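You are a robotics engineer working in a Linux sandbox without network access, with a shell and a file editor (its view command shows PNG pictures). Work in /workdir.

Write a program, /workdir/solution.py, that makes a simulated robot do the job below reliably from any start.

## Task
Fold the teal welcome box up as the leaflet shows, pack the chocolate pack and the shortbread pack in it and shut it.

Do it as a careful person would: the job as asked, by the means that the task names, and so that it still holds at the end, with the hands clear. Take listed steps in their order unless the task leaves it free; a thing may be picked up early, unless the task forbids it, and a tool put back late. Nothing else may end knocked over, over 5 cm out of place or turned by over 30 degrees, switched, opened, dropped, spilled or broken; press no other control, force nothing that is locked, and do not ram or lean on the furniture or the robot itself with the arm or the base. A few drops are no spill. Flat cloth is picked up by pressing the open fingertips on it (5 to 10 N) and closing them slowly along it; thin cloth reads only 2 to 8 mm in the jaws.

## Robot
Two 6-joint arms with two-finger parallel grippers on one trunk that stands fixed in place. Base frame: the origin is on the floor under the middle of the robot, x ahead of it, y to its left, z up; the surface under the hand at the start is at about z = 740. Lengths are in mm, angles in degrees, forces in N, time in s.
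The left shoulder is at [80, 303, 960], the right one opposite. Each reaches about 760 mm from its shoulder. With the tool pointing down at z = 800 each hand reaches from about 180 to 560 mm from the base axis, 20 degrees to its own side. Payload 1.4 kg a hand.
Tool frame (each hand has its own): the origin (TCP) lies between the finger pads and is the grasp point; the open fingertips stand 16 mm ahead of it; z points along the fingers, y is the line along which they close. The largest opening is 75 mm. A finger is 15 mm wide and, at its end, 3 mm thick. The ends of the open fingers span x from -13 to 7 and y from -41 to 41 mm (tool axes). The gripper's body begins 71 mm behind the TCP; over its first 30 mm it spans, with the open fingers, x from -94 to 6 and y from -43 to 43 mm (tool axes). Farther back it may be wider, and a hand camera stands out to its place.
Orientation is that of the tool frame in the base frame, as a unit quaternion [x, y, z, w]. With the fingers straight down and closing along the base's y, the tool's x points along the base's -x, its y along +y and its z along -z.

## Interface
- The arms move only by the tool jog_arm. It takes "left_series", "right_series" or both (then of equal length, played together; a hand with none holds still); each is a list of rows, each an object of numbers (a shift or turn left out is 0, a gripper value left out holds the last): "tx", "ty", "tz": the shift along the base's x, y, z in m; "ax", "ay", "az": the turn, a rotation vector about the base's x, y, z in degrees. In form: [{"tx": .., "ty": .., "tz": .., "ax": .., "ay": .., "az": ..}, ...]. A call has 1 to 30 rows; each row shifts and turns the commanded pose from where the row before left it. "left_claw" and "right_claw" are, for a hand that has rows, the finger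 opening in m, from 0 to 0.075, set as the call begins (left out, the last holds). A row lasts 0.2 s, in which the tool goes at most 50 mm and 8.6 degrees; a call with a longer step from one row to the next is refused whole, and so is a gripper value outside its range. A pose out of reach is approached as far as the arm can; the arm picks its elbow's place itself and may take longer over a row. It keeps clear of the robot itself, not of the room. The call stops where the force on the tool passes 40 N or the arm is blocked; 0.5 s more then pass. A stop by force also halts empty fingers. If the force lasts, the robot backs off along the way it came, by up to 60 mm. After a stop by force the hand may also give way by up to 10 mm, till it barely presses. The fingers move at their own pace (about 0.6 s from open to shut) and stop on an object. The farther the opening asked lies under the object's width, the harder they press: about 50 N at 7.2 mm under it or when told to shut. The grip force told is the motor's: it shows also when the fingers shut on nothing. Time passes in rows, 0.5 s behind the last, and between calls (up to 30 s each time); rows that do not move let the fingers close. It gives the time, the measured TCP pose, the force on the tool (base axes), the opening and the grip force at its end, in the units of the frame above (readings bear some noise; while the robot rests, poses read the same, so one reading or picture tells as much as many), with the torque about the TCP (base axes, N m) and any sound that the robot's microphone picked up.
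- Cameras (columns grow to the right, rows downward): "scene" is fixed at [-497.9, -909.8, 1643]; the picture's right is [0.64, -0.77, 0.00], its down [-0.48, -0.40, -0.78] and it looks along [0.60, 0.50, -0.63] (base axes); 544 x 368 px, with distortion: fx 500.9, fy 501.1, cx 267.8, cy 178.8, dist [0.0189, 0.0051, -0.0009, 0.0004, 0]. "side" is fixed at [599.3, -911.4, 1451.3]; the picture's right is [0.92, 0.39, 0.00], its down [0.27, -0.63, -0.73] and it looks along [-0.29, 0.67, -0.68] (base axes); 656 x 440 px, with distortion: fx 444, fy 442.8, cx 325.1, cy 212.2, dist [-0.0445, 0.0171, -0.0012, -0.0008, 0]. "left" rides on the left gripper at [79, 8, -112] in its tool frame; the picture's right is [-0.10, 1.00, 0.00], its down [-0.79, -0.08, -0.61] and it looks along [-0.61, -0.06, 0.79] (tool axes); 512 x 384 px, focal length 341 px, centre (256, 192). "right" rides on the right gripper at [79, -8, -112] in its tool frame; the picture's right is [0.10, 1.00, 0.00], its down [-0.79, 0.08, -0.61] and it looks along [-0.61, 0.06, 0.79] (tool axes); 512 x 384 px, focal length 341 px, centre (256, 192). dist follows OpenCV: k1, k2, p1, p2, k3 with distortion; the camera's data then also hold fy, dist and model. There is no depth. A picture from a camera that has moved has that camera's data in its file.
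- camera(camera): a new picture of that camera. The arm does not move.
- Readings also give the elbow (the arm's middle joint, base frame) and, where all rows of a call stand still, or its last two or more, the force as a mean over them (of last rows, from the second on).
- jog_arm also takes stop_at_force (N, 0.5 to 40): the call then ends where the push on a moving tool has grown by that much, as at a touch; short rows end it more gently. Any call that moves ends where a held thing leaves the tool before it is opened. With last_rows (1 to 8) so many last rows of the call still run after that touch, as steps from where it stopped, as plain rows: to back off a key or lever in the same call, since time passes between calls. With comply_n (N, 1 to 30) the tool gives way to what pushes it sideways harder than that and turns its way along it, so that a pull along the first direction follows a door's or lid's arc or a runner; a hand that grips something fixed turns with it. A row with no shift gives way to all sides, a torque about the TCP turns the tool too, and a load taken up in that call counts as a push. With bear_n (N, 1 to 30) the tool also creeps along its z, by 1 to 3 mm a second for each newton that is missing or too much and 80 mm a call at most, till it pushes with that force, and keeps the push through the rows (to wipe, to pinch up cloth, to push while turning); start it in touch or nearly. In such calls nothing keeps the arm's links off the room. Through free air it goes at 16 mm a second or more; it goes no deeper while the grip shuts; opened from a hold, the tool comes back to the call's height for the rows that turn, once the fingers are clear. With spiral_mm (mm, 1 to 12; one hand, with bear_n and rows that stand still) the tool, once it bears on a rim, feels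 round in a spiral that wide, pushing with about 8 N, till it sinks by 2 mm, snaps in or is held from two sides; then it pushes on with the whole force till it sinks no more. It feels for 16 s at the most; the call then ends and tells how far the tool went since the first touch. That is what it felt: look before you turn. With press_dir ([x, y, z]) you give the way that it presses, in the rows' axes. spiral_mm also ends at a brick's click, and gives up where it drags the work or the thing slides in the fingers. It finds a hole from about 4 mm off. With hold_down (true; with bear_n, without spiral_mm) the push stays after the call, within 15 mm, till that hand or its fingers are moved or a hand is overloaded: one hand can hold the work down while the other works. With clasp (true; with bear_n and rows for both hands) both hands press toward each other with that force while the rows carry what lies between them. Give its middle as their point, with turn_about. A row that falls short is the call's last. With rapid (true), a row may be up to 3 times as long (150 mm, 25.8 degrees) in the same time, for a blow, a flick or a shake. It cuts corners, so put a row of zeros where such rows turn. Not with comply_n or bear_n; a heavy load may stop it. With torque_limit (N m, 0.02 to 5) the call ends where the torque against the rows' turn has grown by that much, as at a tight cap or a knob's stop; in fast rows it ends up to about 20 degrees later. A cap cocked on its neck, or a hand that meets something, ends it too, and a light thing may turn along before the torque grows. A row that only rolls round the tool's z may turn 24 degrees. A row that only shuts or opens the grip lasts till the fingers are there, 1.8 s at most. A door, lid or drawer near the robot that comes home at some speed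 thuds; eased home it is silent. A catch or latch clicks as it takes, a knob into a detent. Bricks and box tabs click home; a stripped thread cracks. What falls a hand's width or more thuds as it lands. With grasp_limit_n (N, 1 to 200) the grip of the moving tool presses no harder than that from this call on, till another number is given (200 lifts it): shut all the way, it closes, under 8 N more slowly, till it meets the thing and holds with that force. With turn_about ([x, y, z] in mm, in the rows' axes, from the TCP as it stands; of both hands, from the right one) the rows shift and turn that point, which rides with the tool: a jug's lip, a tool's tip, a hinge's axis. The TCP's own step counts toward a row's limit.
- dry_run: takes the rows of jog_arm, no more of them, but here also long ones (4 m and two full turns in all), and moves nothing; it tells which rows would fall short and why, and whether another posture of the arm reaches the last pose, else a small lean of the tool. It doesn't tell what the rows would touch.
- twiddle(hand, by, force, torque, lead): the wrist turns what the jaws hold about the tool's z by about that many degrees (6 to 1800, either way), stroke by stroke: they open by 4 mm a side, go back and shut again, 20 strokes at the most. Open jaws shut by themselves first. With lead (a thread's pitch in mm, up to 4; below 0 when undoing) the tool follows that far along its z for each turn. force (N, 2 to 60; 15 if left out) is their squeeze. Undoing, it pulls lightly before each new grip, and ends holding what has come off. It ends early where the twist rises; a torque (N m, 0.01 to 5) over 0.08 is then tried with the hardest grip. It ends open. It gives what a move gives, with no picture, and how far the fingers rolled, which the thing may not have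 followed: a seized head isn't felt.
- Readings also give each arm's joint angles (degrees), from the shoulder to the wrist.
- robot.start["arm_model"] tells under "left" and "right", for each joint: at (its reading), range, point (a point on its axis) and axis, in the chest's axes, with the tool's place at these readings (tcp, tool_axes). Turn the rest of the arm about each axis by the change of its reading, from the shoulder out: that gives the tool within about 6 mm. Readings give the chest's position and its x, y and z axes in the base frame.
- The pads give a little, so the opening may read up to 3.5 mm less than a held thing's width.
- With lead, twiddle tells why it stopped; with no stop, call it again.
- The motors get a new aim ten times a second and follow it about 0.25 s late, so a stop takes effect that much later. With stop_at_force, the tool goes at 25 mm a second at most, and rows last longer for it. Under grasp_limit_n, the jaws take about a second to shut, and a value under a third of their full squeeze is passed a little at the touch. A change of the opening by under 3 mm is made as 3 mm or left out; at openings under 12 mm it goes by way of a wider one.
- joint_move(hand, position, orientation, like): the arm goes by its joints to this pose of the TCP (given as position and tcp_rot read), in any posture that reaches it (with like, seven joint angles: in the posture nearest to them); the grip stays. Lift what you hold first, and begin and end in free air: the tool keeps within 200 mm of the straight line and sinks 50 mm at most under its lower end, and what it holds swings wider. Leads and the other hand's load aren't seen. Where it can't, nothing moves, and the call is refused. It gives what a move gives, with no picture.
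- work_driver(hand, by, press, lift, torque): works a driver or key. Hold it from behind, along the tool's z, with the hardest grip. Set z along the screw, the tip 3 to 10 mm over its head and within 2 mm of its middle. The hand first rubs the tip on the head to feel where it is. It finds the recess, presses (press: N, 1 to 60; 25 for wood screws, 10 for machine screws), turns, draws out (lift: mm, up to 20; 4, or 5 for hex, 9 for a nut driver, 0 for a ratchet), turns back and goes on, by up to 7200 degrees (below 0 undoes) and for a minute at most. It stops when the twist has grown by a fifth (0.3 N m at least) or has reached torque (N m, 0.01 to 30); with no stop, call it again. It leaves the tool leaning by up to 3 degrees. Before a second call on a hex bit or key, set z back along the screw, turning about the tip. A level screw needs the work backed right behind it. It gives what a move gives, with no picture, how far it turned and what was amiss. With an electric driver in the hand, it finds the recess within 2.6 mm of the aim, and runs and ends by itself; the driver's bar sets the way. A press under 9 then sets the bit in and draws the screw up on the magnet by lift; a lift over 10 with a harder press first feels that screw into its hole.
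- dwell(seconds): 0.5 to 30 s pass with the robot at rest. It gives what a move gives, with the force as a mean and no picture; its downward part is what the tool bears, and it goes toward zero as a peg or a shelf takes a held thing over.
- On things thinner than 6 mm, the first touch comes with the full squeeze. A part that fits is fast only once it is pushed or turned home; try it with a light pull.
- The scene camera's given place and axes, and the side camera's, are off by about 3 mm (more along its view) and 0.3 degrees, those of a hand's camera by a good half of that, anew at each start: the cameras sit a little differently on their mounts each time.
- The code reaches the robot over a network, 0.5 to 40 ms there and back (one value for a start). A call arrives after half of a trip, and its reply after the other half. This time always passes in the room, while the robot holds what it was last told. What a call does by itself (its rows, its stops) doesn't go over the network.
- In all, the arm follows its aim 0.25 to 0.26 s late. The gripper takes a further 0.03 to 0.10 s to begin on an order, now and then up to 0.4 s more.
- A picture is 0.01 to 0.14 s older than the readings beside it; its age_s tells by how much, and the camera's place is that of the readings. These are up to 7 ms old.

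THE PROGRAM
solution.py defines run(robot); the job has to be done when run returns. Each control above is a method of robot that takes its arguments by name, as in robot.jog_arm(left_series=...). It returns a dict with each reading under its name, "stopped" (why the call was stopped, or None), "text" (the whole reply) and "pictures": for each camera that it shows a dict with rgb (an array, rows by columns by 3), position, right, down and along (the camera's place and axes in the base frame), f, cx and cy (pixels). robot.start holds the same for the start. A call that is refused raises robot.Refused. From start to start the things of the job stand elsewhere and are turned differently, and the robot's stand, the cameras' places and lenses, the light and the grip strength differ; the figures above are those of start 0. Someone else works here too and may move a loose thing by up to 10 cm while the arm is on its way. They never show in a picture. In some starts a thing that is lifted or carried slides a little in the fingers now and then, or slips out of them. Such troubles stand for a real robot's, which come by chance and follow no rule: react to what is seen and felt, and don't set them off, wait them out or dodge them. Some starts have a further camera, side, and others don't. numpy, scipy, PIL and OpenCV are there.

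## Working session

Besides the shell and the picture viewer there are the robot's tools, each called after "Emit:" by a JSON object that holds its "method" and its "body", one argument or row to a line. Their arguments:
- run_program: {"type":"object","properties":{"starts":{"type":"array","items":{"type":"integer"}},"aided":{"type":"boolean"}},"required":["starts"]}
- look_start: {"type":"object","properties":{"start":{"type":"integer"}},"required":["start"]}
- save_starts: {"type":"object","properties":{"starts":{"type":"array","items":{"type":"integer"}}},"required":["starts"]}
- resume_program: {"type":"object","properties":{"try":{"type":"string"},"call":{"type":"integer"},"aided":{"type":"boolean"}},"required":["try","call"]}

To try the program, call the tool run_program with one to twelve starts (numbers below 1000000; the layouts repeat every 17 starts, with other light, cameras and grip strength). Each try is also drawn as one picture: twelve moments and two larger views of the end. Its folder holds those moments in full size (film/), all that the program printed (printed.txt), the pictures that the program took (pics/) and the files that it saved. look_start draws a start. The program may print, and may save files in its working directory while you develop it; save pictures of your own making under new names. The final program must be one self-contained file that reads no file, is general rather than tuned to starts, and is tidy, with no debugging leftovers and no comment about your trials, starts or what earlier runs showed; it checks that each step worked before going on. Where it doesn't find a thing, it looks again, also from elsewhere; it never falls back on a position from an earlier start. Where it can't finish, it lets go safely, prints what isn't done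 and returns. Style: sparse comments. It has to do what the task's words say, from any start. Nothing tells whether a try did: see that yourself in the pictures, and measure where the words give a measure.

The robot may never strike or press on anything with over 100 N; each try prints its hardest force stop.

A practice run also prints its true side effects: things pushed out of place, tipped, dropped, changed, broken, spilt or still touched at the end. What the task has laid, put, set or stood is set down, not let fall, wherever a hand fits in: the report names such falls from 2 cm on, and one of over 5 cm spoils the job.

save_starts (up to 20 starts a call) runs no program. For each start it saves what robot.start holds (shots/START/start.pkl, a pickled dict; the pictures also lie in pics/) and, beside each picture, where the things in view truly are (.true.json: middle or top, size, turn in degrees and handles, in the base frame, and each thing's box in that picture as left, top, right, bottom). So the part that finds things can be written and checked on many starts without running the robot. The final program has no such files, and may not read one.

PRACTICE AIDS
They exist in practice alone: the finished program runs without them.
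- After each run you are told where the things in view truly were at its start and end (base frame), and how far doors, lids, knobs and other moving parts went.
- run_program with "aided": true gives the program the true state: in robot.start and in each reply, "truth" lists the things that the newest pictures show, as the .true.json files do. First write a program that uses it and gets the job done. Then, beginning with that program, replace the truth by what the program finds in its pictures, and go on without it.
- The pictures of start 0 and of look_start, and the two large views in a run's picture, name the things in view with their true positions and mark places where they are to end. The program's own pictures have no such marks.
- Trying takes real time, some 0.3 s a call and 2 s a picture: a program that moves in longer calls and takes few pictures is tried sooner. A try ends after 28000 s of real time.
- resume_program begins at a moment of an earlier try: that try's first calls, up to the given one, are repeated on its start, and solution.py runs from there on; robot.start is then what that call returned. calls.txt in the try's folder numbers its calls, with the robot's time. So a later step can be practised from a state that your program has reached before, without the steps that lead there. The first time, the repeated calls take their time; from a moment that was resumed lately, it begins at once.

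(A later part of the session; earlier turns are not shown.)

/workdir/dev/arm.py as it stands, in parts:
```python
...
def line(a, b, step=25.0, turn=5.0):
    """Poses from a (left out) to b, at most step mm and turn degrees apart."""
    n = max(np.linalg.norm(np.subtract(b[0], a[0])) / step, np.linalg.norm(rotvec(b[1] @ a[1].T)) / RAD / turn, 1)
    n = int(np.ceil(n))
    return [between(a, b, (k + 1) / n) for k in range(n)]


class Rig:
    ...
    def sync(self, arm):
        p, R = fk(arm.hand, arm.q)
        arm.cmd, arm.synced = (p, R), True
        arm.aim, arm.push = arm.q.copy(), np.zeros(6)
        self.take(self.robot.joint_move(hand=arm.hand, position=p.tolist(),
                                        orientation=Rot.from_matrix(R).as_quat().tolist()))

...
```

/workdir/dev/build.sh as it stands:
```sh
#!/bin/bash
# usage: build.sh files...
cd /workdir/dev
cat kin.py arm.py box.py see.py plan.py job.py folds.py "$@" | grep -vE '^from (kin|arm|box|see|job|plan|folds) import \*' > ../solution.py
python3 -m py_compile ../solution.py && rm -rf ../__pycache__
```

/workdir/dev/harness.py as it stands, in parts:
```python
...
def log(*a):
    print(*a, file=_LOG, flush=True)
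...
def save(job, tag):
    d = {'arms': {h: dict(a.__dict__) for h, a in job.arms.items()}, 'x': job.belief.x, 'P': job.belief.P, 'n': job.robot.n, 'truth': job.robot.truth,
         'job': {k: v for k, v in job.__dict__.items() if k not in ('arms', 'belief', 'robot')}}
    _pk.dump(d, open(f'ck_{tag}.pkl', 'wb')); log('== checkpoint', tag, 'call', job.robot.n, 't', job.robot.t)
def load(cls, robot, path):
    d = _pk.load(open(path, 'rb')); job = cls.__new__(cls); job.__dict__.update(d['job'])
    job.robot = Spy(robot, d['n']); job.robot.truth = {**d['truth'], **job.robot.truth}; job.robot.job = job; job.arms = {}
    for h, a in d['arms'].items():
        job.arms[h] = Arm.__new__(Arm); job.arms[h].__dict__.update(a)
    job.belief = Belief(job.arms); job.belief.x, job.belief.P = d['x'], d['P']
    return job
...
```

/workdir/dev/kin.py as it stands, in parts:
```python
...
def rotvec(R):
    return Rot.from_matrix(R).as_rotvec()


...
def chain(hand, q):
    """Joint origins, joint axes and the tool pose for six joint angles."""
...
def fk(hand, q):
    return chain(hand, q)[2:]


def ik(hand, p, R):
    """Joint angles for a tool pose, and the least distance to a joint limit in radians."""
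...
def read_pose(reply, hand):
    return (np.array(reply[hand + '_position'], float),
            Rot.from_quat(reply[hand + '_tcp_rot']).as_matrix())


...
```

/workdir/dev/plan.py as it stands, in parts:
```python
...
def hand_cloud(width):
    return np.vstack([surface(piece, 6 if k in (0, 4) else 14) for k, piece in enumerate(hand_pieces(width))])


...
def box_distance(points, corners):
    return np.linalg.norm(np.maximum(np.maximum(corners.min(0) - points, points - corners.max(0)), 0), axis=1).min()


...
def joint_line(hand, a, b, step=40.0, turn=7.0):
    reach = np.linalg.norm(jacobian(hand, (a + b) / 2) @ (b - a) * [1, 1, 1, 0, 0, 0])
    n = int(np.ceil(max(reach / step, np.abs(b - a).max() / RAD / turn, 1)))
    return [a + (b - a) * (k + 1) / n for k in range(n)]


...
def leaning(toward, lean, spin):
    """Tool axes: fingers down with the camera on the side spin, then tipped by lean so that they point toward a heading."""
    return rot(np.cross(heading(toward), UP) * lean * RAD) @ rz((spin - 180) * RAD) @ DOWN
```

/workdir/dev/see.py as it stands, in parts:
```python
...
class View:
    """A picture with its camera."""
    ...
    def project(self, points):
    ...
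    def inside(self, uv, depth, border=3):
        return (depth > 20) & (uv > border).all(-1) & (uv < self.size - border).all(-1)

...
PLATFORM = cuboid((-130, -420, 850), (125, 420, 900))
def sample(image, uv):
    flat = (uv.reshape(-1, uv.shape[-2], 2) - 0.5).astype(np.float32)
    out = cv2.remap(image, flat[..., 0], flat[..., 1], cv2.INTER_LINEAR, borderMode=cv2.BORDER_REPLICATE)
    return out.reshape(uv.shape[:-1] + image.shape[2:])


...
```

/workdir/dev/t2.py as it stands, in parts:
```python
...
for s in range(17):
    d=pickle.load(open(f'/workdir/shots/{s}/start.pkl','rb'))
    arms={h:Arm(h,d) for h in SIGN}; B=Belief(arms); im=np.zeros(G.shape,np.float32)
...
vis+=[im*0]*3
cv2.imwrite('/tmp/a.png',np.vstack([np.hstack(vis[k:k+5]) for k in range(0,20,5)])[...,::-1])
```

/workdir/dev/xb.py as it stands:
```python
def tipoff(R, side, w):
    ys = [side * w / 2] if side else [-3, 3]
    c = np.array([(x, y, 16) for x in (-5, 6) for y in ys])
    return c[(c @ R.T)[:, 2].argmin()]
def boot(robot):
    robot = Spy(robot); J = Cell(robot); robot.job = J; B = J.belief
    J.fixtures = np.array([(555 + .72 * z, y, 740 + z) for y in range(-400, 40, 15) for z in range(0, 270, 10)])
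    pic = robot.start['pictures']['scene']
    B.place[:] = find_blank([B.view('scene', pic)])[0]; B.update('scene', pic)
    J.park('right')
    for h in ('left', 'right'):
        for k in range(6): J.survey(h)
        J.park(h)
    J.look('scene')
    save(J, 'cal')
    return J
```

```bash
cd /workdir/dev; cat > a10.py <<'EOF'
from folds import *
import pickle,sys
np.set_printoptions(precision=1, suppress=True, linewidth=200)
tr=pickle.load(open('/workdir/runs/018_start10/trace.pkl','rb'))
prev=None
for n,name,k,r,st in tr:
    if name!='jog_arm': continue
    h='right'; p,R=read_pose(r,h); cp,cR=st[h][0]
    if n in (75,77,78,84,86,95,108):
        q,_=ik(h,cp,cR); cl=hand_cloud(75)@cR.T+cp; i=np.linalg.norm(np.maximum(np.maximum(PLATFORM.min(0)-cl,cl-PLATFORM.max(0)),0),axis=1).argmin()
        print(n,p,cp,np.degrees(q),box_distance(cl,PLATFORM),hand_cloud(75)[i],R[:,0],R[:,2], chain(h,q)[0][2:5].round().tolist())
    if 33<n<68:
        print(n,len(k['right_series']),np.linalg.norm(cp-p).round(),np.degrees(np.linalg.norm(rotvec(cR@R.T))).round(1),np.degrees(ik(h,cp,cR)[0]-ik(h,p,R)[0]),r['right_wrist_force'],r['stopped'] and r['stopped'][:30])
EOF
python3 a10.py
```

```text
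34 2 23.0 4.0 [ 0.3 -2.1 -0.2 -1.   1.  -1.2] [9.2, 5.2, -4.0] None
35 2 18.0 2.7 [ 0.3 -1.9 -0.1 -0.5 -1.1  1. ] [8.9, 5.6, -2.0] None
36 5 12.0 2.1 [-0.2  2.1 -1.4  1.3 -1.  -1.1] [-11.2, -5.3, 2.4] None
37 2 38.0 3.3 [ 0.3  3.1  2.8 -3.5 -2.4  0. ] [3.9, 0.6, 11.6] None
38 3 79.0 10.7 [ 1.   5.8  4.4  0.3 -1.2  0.6] [9.7, 3.0, 19.2] None
39 3 80.0 10.7 [ 1.1  5.4  5.1 -0.1 -1.2  0.8] [9.9, 3.2, 19.2] None
40 6 105.0 16.7 [0.9 5.7 5.  5.8 2.4 1.9] [6.8, 1.4, 19.5] None
42 3 60.0 9.8 [-0.5  4.4  1.7  3.6  2.  -0.8] [-5.8, -3.5, 12.2] None
43 4 46.0 5.6 [-0.6  5.2  0.2  0.4  0.7 -1.7] [-9.1, -3.7, 11.0] None
44 2 34.0 4.4 [-0.4  4.3 -0.9  1.1  0.7 -1.2] [-10.0, -4.4, 8.4] None
45 3 82.0 11.6 [ 0.7  6.4  3.6  1.5 -0.7  0.2] [-0.1, -1.1, 19.5] None
46 3 83.0 11.5 [ 1.   5.6  5.   0.6 -0.7  1.2] [4.4, 0.5, 19.7] None
47 9 131.0 22.8 [ 1.3  5.7  5.2 11.3  5.9  2.3] [1.2, 0.5, 0.9] stopped in row 9 (right hand):
50 3 75.0 13.9 [0.  4.1 1.5 7.7 4.1 0.5] [-3.1, -2.7, 10.3] None
51 7 49.0 6.3 [-0.3  4.6  1.4  0.5  1.1 -1.4] [-7.6, -4.6, 12.2] None
52 2 37.0 5.4 [-0.4  3.7  0.3  1.2  1.9 -1.2] [-9.0, -4.3, 9.8] None
53 3 86.0 12.1 [0.6 5.8 4.7 1.5 0.4 0.3] [5.4, 1.0, 19.5] None
54 3 83.0 11.8 [0.7 5.8 4.5 1.3 0.2 0.8] [7.1, 2.5, 19.2] None
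55 9 139.0 24.3 [ 1.7  5.6  5.5 12.3  7.   3.3] [0.3, -1.4, 3.2] stopped in row 9 (right hand):
57 5 145.0 26.9 [ 1.6  6.5  4.2 14.8  8.6  4. ] [0.8, -0.1, 2.6] stopped in row 5 (right hand):
59 5 147.0 26.7 [ 1.9  6.8  4.6 13.9  8.9  4. ] [-0.3, -1.6, 4.1] stopped in row 5 (right hand):
61 5 149.0 26.9 [ 2.   7.2  4.6 13.6  9.   4.3] [0.8, -0.8, 2.0] stopped in row 5 (right hand):
63 4 134.0 23.6 [ 2.   6.7  4.4 10.8  8.8  4.3] [3.2, -3.7, 23.4] None
65 3 52.0 9.9 [-0.2  3.8  0.4  4.7  4.2 -0.6] [-6.4, -4.5, 12.5] None
66 2 29.0 5.8 [-0.2  2.3 -0.3  3.2  2.7 -0.6] [-7.0, -3.3, 5.3] None
67 4 8.0 2.5 [-0.3  1.7 -1.7  2.1  1.4 -0.8] [-7.7, -4.3, 2.1] None
75 [230.3  -0.9 797.9] [215.1   4.3 786. ] [ 62.3  26.4  28.7  21.9   7.5 -23.5] 26.11090840643204 [  7.   64.5 -64.1] [-0.1 -1.  -0.3] [ 0.   0.3 -1. ] [[124.0, -179.0, 1197.0], [212.0, -11.0, 1030.0], [220.0, 4.0, 958.0]]
77 [230.9   1.3 794.2] [221.2   0.3 757.4] [ 62.3  30.7  30.4  15.9   5.  -23.4] 28.606881816100042 [   7.    64.5 -101. ] [-0.1 -1.  -0.3] [ 0.   0.3 -1. ] [[132.0, -163.0, 1187.0], [212.0, -12.0, 1002.0], [219.0, 3.0, 929.0]]
78 [231.    1.7 794. ] [209.3  -1.8 728.8] [ 64.   36.   30.4  13.    5.  -24.1] 21.988824597758896 [ -94.    64.5 -101. ] [-0.1 -1.  -0.3] [ 0.   0.3 -1. ] [[137.0, -143.0, 1174.0], [204.0, -5.0, 973.0], [210.0, 7.0, 901.0]]
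84 [231.    2.8 794.1] [214.8   3.5 748.6] [ 62.3  32.2  30.7  14.    7.4 -23.4] 26.313395954303036 [   7.    64.5 -101. ] [-0.1 -1.  -0.3] [ 0.   0.3 -1. ] [[135.0, -158.0, 1183.0], [211.0, -12.0, 993.0], [219.0, 3.0, 921.0]]
86 [231.1   3.  793.9] [200.5 -13.5 737.7] [ 61.8  33.9  31.3  16.6  10.  -23.3] 21.456478908316747 [   7.    64.5 -101. ] [-0.1 -1.  -0.3] [ 0.   0.3 -1. ] [[139.0, -153.0, 1179.0], [213.0, -14.0, 982.0], [218.0, -5.0, 909.0]]
95 [225.4  -9.4 766.6] [199.2 -25.1 732.1] [ 61.3  35.1  31.3  18.    9.  -21.7] 22.649247343225667 [   7.    64.5 -101. ] [-0.1 -1.  -0.2] [-0.2  0.2 -1. ] [[142.0, -149.0, 1176.0], [216.0, -15.0, 976.0], [220.0, -9.0, 902.0]]
108 [219.7  -8.5 767.6] [205.6 -16.8 737.5] [ 61.8  33.9  31.3  16.6   7.5 -21.5] 23.06083594567152 [   7.    64.5 -101. ] [-0.1 -1.  -0.2] [-0.2  0.2 -1. ] [[139.0, -153.0, 1179.0], [213.0, -14.0, 982.0], [218.0, -5.0, 909.0]]
```

View /workdir/runs/018_start10/film.png

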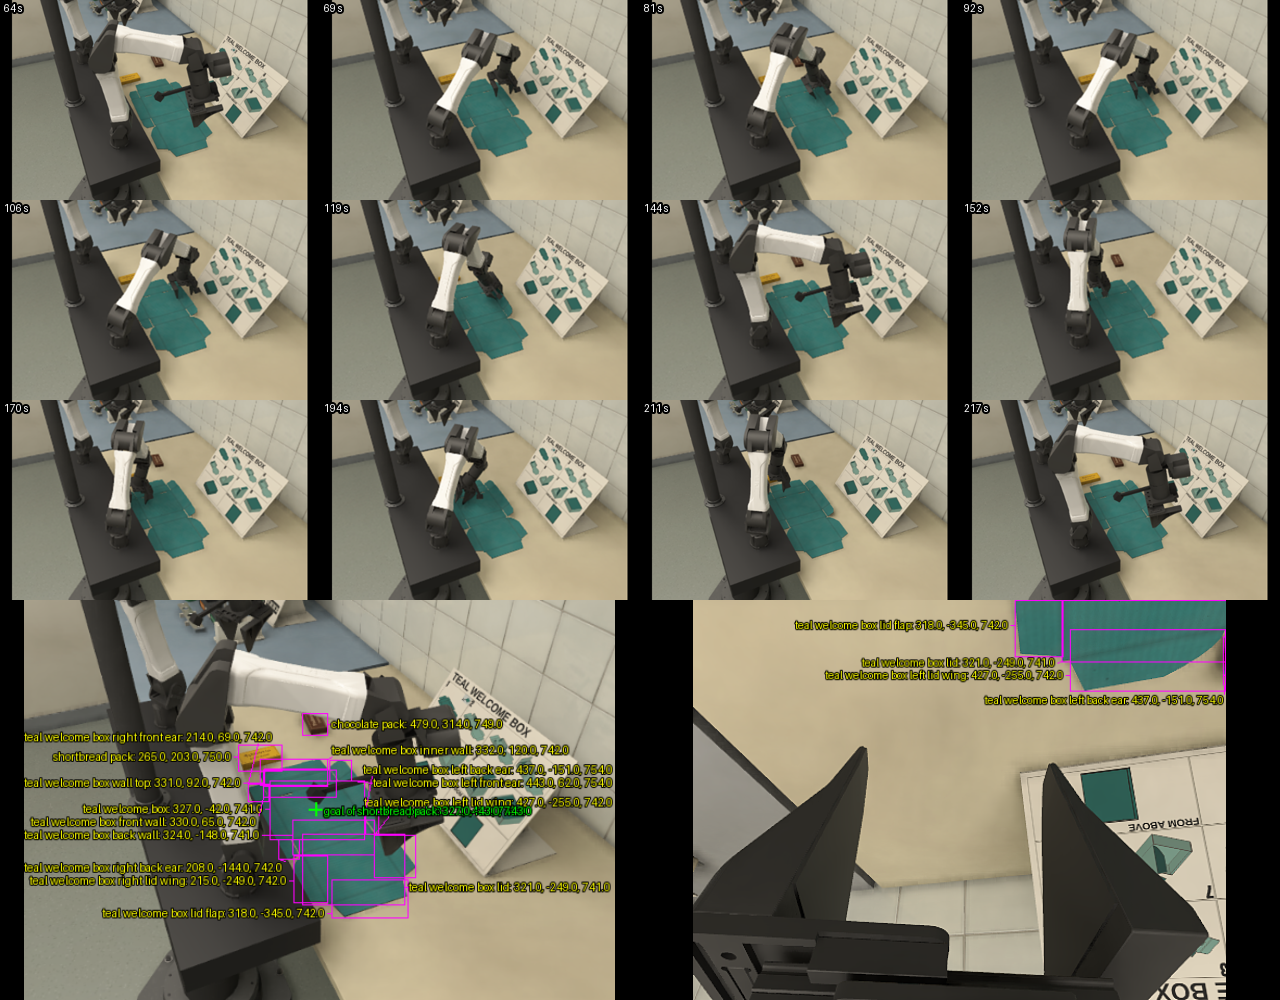

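```bash
cd /workdir/dev; cat > x8.py <<'EOF'
def run(robot):
    import re
    J = load(Cell, robot, '/workdir/runs/008_start10/ck_cal.pkl'); R0 = robot
    rng = np.random.default_rng(1); res = []
    h = 'right'; A = J.arms[h]; J.sync(A)
    def row(a, b): return dict(zip(('tx', 'ty', 'tz', 'ax', 'ay', 'az'), map(float, np.r_[(b[0] - a[0]) / 1000, np.degrees(rotvec(b[1] @ a[1].T))])))
    while len(res) < 70:
        R = leaning(rng.uniform(0, 360), rng.uniform(0, 25), rng.uniform(0, 360))
        p1 = np.array([400, rng.uniform(-150, 100), rng.uniform(735, 800)]); p2 = p1 - [240, 0, 0]
        if min(ik(h, p1 + (p2 - p1) * t, R)[1] for t in np.linspace(0, 1, 6)) < .1: continue
        qs = joint_line(h, A.q, ik(h, p1, R)[0], 200, 40)
        poses = [A.cmd] + [fk(h, q) for q in qs] + [(p1 + (p2 - p1) * t, R) for t in np.linspace(0, 1, 4)[1:]]
        r = R0.dry_run(right_series=[row(a, b) for a, b in zip(poses, poses[1:])])
        res.append((p1, p2, R, len(poses) - 1, r['text'], {k: v for k, v in r.items() if k not in ('text', 'pictures')}))
    _pk.dump(res, open('dry.pkl', 'wb'))
    for r in res[:3]: log(r[3:])
EOF
./build.sh harness.py xb.py x8.py
```

```text
(no output)
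```

Emit:
{"method": "resume_program", "body": {
  "try": "008_start10",
  "call": 28
}}

```text
start 10: the program ran to its end; ended at 66 s after 71 calls; force stops 0; side effects: none; picture: runs/019_start10/film.png
truly, at the start (base frame, mm): teal welcome box middle [354.0, -43.0, 741.0], turned 177.0 degrees; chocolate pack middle [479.0, 314.0, 749.0], turned 81.0 degrees; teal welcome box inside top [354.0, -45.0, 743.0], turned 177.0 degrees; shortbread pack middle [265.0, 203.0, 750.0], turned 0.0 degrees; teal welcome box right side middle [238.0, -37.0, 741.0], turned to 0.0 degrees (shut 90.0, open 0.0); teal welcome box inner wall middle [363.0, 118.0, 741.0], turned to 0.0 degrees (shut 90.0, open 0.0); teal welcome box right front ear middle [244.0, 70.0, 741.0], turned to -0.0 degrees (shut 90.0, open 0.0); teal welcome box wall top middle [362.0, 91.0, 741.0], turned to -0.0 degrees (shut 90.0, open 0.0); teal welcome box right back ear middle [232.0, -142.0, 741.0], turned to 0.0 degrees (shut 90.0, open 0.0); teal welcome box front wall middle [360.0, 63.0, 741.0], turned to -0.0 degrees (shut 90.0, open 0.0); teal welcome box back wall middle [348.0, -150.0, 741.0], turned to -0.0 degrees (shut 90.0, open 0.0); teal welcome box left side middle [470.0, -50.0, 741.0], turned to 0.0 degrees (shut 90.0, open 0.0); teal welcome box right lid wing middle [237.0, -248.0, 741.0], turned to 0.0 degrees (shut 90.0, open 0.0); teal welcome box left front ear middle [476.0, 57.0, 741.0], turned to -0.0 degrees (shut 90.0, open 0.0); teal welcome box left back ear middle [464.0, -155.0, 741.0], turned to 0.0 degrees (shut 90.0, open 0.0); teal welcome box lid middle [342.0, -250.0, 741.0], turned to 0.0 degrees (shut 90.0, open 0.0)
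truly, at the end (base frame, mm): teal welcome box middle [354.0, -43.0, 741.0], turned 177.0 degrees; chocolate pack middle [479.0, 314.0, 749.0], turned 81.0 degrees; teal welcome box inside top [354.0, -45.0, 743.0], turned 177.0 degrees; shortbread pack middle [265.0, 203.0, 750.0], turned 0.0 degrees; teal welcome box lid flap middle [337.0, -347.0, 741.0], turned to 0.0 degrees (shut 90.0, open 0.0); teal welcome box lid middle [342.0, -250.0, 741.0], turned to 0.0 degrees (shut 90.0, open 0.0); teal welcome box right lid wing middle [237.0, -248.0, 741.0], turned to 0.0 degrees (shut 90.0, open 0.0); teal welcome box left lid wing middle [448.0, -259.0, 741.0], turned to 0.0 degrees (shut 90.0, open 0.0); teal welcome box back wall middle [348.0, -150.0, 741.0], turned to -0.0 degrees (shut 90.0, open 0.0); teal welcome box right back ear middle [232.0, -142.0, 741.0], turned to 0.0 degrees (shut 90.0, open 0.0); teal welcome box inner wall middle [363.0, 118.0, 741.0], turned to 0.0 degrees (shut 90.0, open 0.0); teal welcome box left back ear middle [464.0, -155.0, 741.0], turned to 0.0 degrees (shut 90.0, open 0.0); teal welcome box wall top middle [362.0, 91.0, 741.0], turned to -0.0 degrees (shut 90.0, open 0.0); teal welcome box right front ear middle [244.0, 70.0, 741.0], turned to -0.0 degrees (shut 90.0, open 0.0); teal welcome box front wall middle [360.0, 63.0, 741.0], turned to -0.0 degrees (shut 90.0, open 0.0); teal welcome box right side middle [238.0, -37.0, 741.0], turned to 0.0 degrees (shut 90.0, open 0.0)
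truly, parts that move: teal welcome box right side turns from 90 (shut) to 0 (open) degrees: 0 at the start, 0 to 0 on the way, 0 at the end; teal welcome box inner wall turns from 90 (shut) to 0 (open) degrees: 0 at the start, 0 to 0 on the way, 0 at the end; teal welcome box right front ear turns from 90 (shut) to 0 (open) degrees: -0 at the start, -0 to -0 on the way, -0 at the end; teal welcome box wall top turns from 90 (shut) to 0 (open) degrees: -0 at the start, -0 to -0 on the way, -0 at the end; teal welcome box right back ear turns from 90 (shut) to 0 (open) degrees: 0 at the start, 0 to 0 on the way, 0 at the end; teal welcome box front wall turns from 90 (shut) to 0 (open) degrees: -0 at the start, -0 to -0 on the way, -0 at the end; teal welcome box back wall turns from 90 (shut) to 0 (open) degrees: -0 at the start, -0 to -0 on the way, -0 at the end; teal welcome box left side turns from 90 (shut) to 0 (open) degrees: 0 at the start, 0 to 0 on the way, 0 at the end
```

```bash
cd /workdir/runs; cat $(ls -d * | tail -1)/log.txt | cut -c1-900
```

```text
(6, "right hand would fall short: row 6 (row 6: the arm would meet the robot's body; short by 26.0 mm and 0.0 degrees; no clear posture reaches the last pose from here; it does with the tool turned by [-5.0, 29.0, 7.0] degrees about the base axes)", {'stopped': None, 'right hand would fall short': "row 6 (row 6: the arm would meet the robot's body; short by 26.0 mm and 0.0 degrees; no clear posture reaches the last pose from here; it does with the tool turned by [-5.0, 29.0, 7.0] degrees about the base axes)"})
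(6, "right hand would fall short: row 6 (row 6: the arm would meet the robot's body; short by 43.0 mm and 0.0 degrees; no clear posture reaches the last pose from here)", {'stopped': None, 'right hand would fall short': "row 6 (row 6: the arm would meet the robot's body; short by 43.0 mm and 0.0 degrees; no clear posture reaches the last pose from here)"})
(6, "right hand would fall short: row 5, 6 (row 5: the arm would meet the robot's body; short by 22.0 mm and 0.0 degrees; no clear posture reaches the last pose from here; it does with the tool turned by [-5.0, 30.0, 0.0] degrees about the base axes)", {'stopped': None, 'right hand would fall short': "row 5, 6 (row 5: the arm would meet the robot's body; short by 22.0 mm and 0.0 degrees; no clear posture reaches the last pose from here; it does with the tool turned by [-5.0, 30.0, 0.0] degrees about the base axes)"})
```

```bash
cd /workdir/dev; cat > a11.py <<'EOF'
from folds import *
import pickle,re
np.set_printoptions(precision=0, suppress=True, linewidth=200)
res=pickle.load(open('/workdir/runs/019_start10/dry.pkl','rb'))
L=hand_cloud(75); out=[]
for p1,p2,R,n,text,_ in res:
    m=re.search(r'\(row (\d+): the arm would meet the robot.s body; short by ([\d.]+) mm and ([\d.]+)',text)
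    if not m: 
        print('none',text[:70], box_distance(L@R.T+p2,PLATFORM)); continue
    k=int(m[1])-(n-3)
    if k<1: print('early');continue
    p=p1+(p2-p1)*k/3+[float(m[2]),0,0]
    cl=L@R.T+p; d=np.linalg.norm(np.maximum(np.maximum(PLATFORM.min(0)-cl,cl-PLATFORM.max(0)),0),axis=1); i=d.argmin()
    out.append((d[i],L[i],cl[i],(np.array([-1,0,0])@R),p,R))
for d,l,c,dirn,p,R in sorted(out,key=lambda o:np.arctan2(o[3][1],o[3][0])): print(round(d),l,c[[0,2]],(dirn*100).round())
pickle.dump(out,open('/tmp/guard.pkl','wb'))
EOF
python3 a11.py
```

```text
none every row is in reach 0.0
42 [  6. -58. -40.] [167. 844.] [ 36. -86.  37.]
43 [ 106.  -24. -106.] [151. 934.] [ 68. -65.  34.]
0 [ 106.  -24. -142.] [123. 897.] [ 77. -63.  11.]
0 [  92.  -14. -106.] [125. 892.] [ 78. -62.   1.]
16 [ 106.  -24. -106.] [141. 857.] [ 80. -61.   3.]
0 [  89.  -24. -124.] [123. 881.] [ 82. -57.   6.]
0 [ 106.  -24. -106.] [123. 874.] [ 78. -54.  31.]
0 [  75.  -14. -131.] [122. 888.] [ 88. -47. -11.]
23 [ 106.  -24. -106.] [148. 852.] [ 90. -43.   1.]
0 [  75.  -14. -117.] [121. 895.] [ 93. -36.   4.]
0 [  72.  -24. -106.] [109. 894.] [ 95. -29.  -8.]
0 [  75.  -14. -131.] [118. 885.] [ 97. -22.  11.]
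16 [ 106.  -24. -142.] [141. 893.] [ 98. -17. -11.]
0 [  62.  -14. -119.] [121. 895.] [ 98. -17.   3.]
0 [  75.  -14. -131.] [119. 890.] [ 98. -15.  15.]
20 [ 106.  -24. -142.] [145. 886.] [ 99. -10.  -3.]
0 [  79.  -14. -106.] [120. 899.] [97. -2. 24.]
0 [  49.  -10. -131.] [120. 898.] [100.  -2.  -4.]
0 [  62.  -14. -119.] [101. 895.] [ 99.  -2. -17.]
27 [ 106.   24. -106.] [152. 857.] [99.  8.  7.]
26 [ 106.   24. -142.] [151. 879.] [98. 18. -1.]
0 [  62.  -14. -119.] [124. 878.] [98. 19. -5.]
6 [  79.   14. -106.] [126. 906.] [95. 25. 21.]
14 [ 106.   24. -142.] [139. 895.] [96. 26. -3.]
26 [ 106.   24. -142.] [151. 869.] [ 95.  27. -16.]
24 [ 106.   24. -142.] [149. 859.] [ 89.  27. -36.]
0 [  75.   14. -131.] [123. 890.] [94. 35.  4.]
0 [  75.    6. -131.] [117. 893.] [ 88.  45. -16.]
19 [ 106.   24. -142.] [144. 850.] [ 84.  48. -26.]
8 [ 106.   24. -142.] [133. 885.] [ 83.  52. -20.]
13 [ 106.   24. -142.] [138. 879.] [ 75.  62. -23.]
12 [ 106.   24. -106.] [137. 861.] [75. 65. 17.]
18 [ 106.   24. -142.] [143. 876.] [75. 65. -7.]
3 [ 106.   24. -106.] [128. 872.] [73. 66. 18.]
14 [ 106.   24. -106.] [139. 856.] [71. 69. 16.]
24 [ 106.   24. -142.] [138. 830.] [ 65.  68. -34.]
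17 [ 106.   24. -106.] [142. 846.] [68. 74.  4.]
5 [ 106.   24. -106.] [130. 890.] [67. 74.  4.]
9 [ 106.   24. -120.] [134. 889.] [63. 78. -1.]
0 [  72.   24. -142.] [122. 892.] [ 58.  72. -39.]
11 [ 106.   24. -106.] [136. 895.] [61. 79.  0.]
39 [   7.   64. -101.] [163. 841.] [27. 96. -5.]
27 [   7.   64. -101.] [152. 851.] [ 23.  91. -35.]
41 [  7.  64. -60.] [166. 846.] [21. 97. 10.]
41 [  7.  64. -80.] [166. 842.] [15. 98. 13.]
41 [ -27.   64. -101.] [164. 838.] [ 12.  99. -10.]
40 [   7.   64. -101.] [163. 839.] [  9. 100.   1.]
36 [   7.   64. -101.] [161. 852.] [  8. 100.  -4.]
40 [   7.   64. -101.] [165. 843.] [  3. 100.   4.]
40 [-94.  64. -58.] [165. 858.] [-2. 98. 22.]
38 [ -77.   64. -101.] [158. 832.] [ -3.  99. -14.]
31 [-94.  64. -58.] [156. 885.] [-10.  96.  27.]
40 [ -94.   64. -101.] [161. 832.] [-12.  99.  -3.]
39 [-94.  64. -64.] [164. 849.] [-12.  99.   6.]
26 [-94.  64. -58.] [151. 886.] [-22.  96.  18.]
36 [-94.  64. -58.] [161. 857.] [-26.  95.  16.]
34 [ -94.   64. -101.] [159. 861.] [-33.  93. -14.]
37 [-94.  64. -80.] [162. 851.] [-34.  94.   3.]
36 [ -94.   64. -101.] [161. 894.] [-47.  88.  -1.]
25 [ -80.   32. -200.] [141. 920.] [-45.  83. -31.]
36 [ -94.   64. -101.] [160. 841.] [-58.  81.  -4.]
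30 [-94.  64. -58.] [155. 870.] [-61.  73.  29.]
34 [ -94.   64. -101.] [153. 830.] [-63.  71. -32.]
37 [ -94.   64. -101.] [162. 855.] [-68.  74.  -2.]
37 [-94.  64. -58.] [162. 852.] [-67.  73.  11.]
35 [ -94.   64. -101.] [160. 859.] [-79.  60. -12.]
35 [ -94.   64. -101.] [160. 864.] [-85.  52. -12.]
37 [ -94.   64. -101.] [162. 866.] [-87.  50.  -1.]
29 [ -94.   64. -101.] [154. 856.] [-84.  46. -29.]
```

```bash
cd /workdir/dev; cat > a12.py <<'EOF'
from folds import *
import pickle
from PIL import Image
tiles=[]
for s in range(17):
    st=pickle.load(open(f'/workdir/shots/{s}/start.pkl','rb')); v=View(st['pictures']['scene'])
    xs=np.arange(900,0,-3.); ys=np.arange(600,-750,-3.)
    g=np.stack(list(np.meshgrid(xs,ys,indexing='ij'))+[np.full((len(xs),len(ys)),740.)],-1)
    uv,d=v.project(g); im=sample(v.rgb,uv)*v.inside(uv,d)[...,None]
    im=np.clip(im*200/np.percentile(im,95),0,255).astype(np.uint8).copy()
    for x in (200,400,600): cv2.line(im,(0,(900-x)//3),(450,(900-x)//3),(255,0,0),1)
    for y in (300,0,-300): cv2.line(im,((600-y)//3,0),((600-y)//3,300),(255,0,0),1)
    cv2.putText(im,str(s),(5,20),0,.7,(255,255,0),2); tiles.append(im)
tiles.append(tiles[0]*0)
Image.fromarray(np.vstack([np.hstack(tiles[i:i+3]) for i in (0,3,6)])).save('/tmp/a.png')
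Image.fromarray(np.vstack([np.hstack(tiles[i:i+3]) for i in (9,12,15)])).save('/tmp/b.png')
EOF
python3 a12.py
```

```text
(no output)
```

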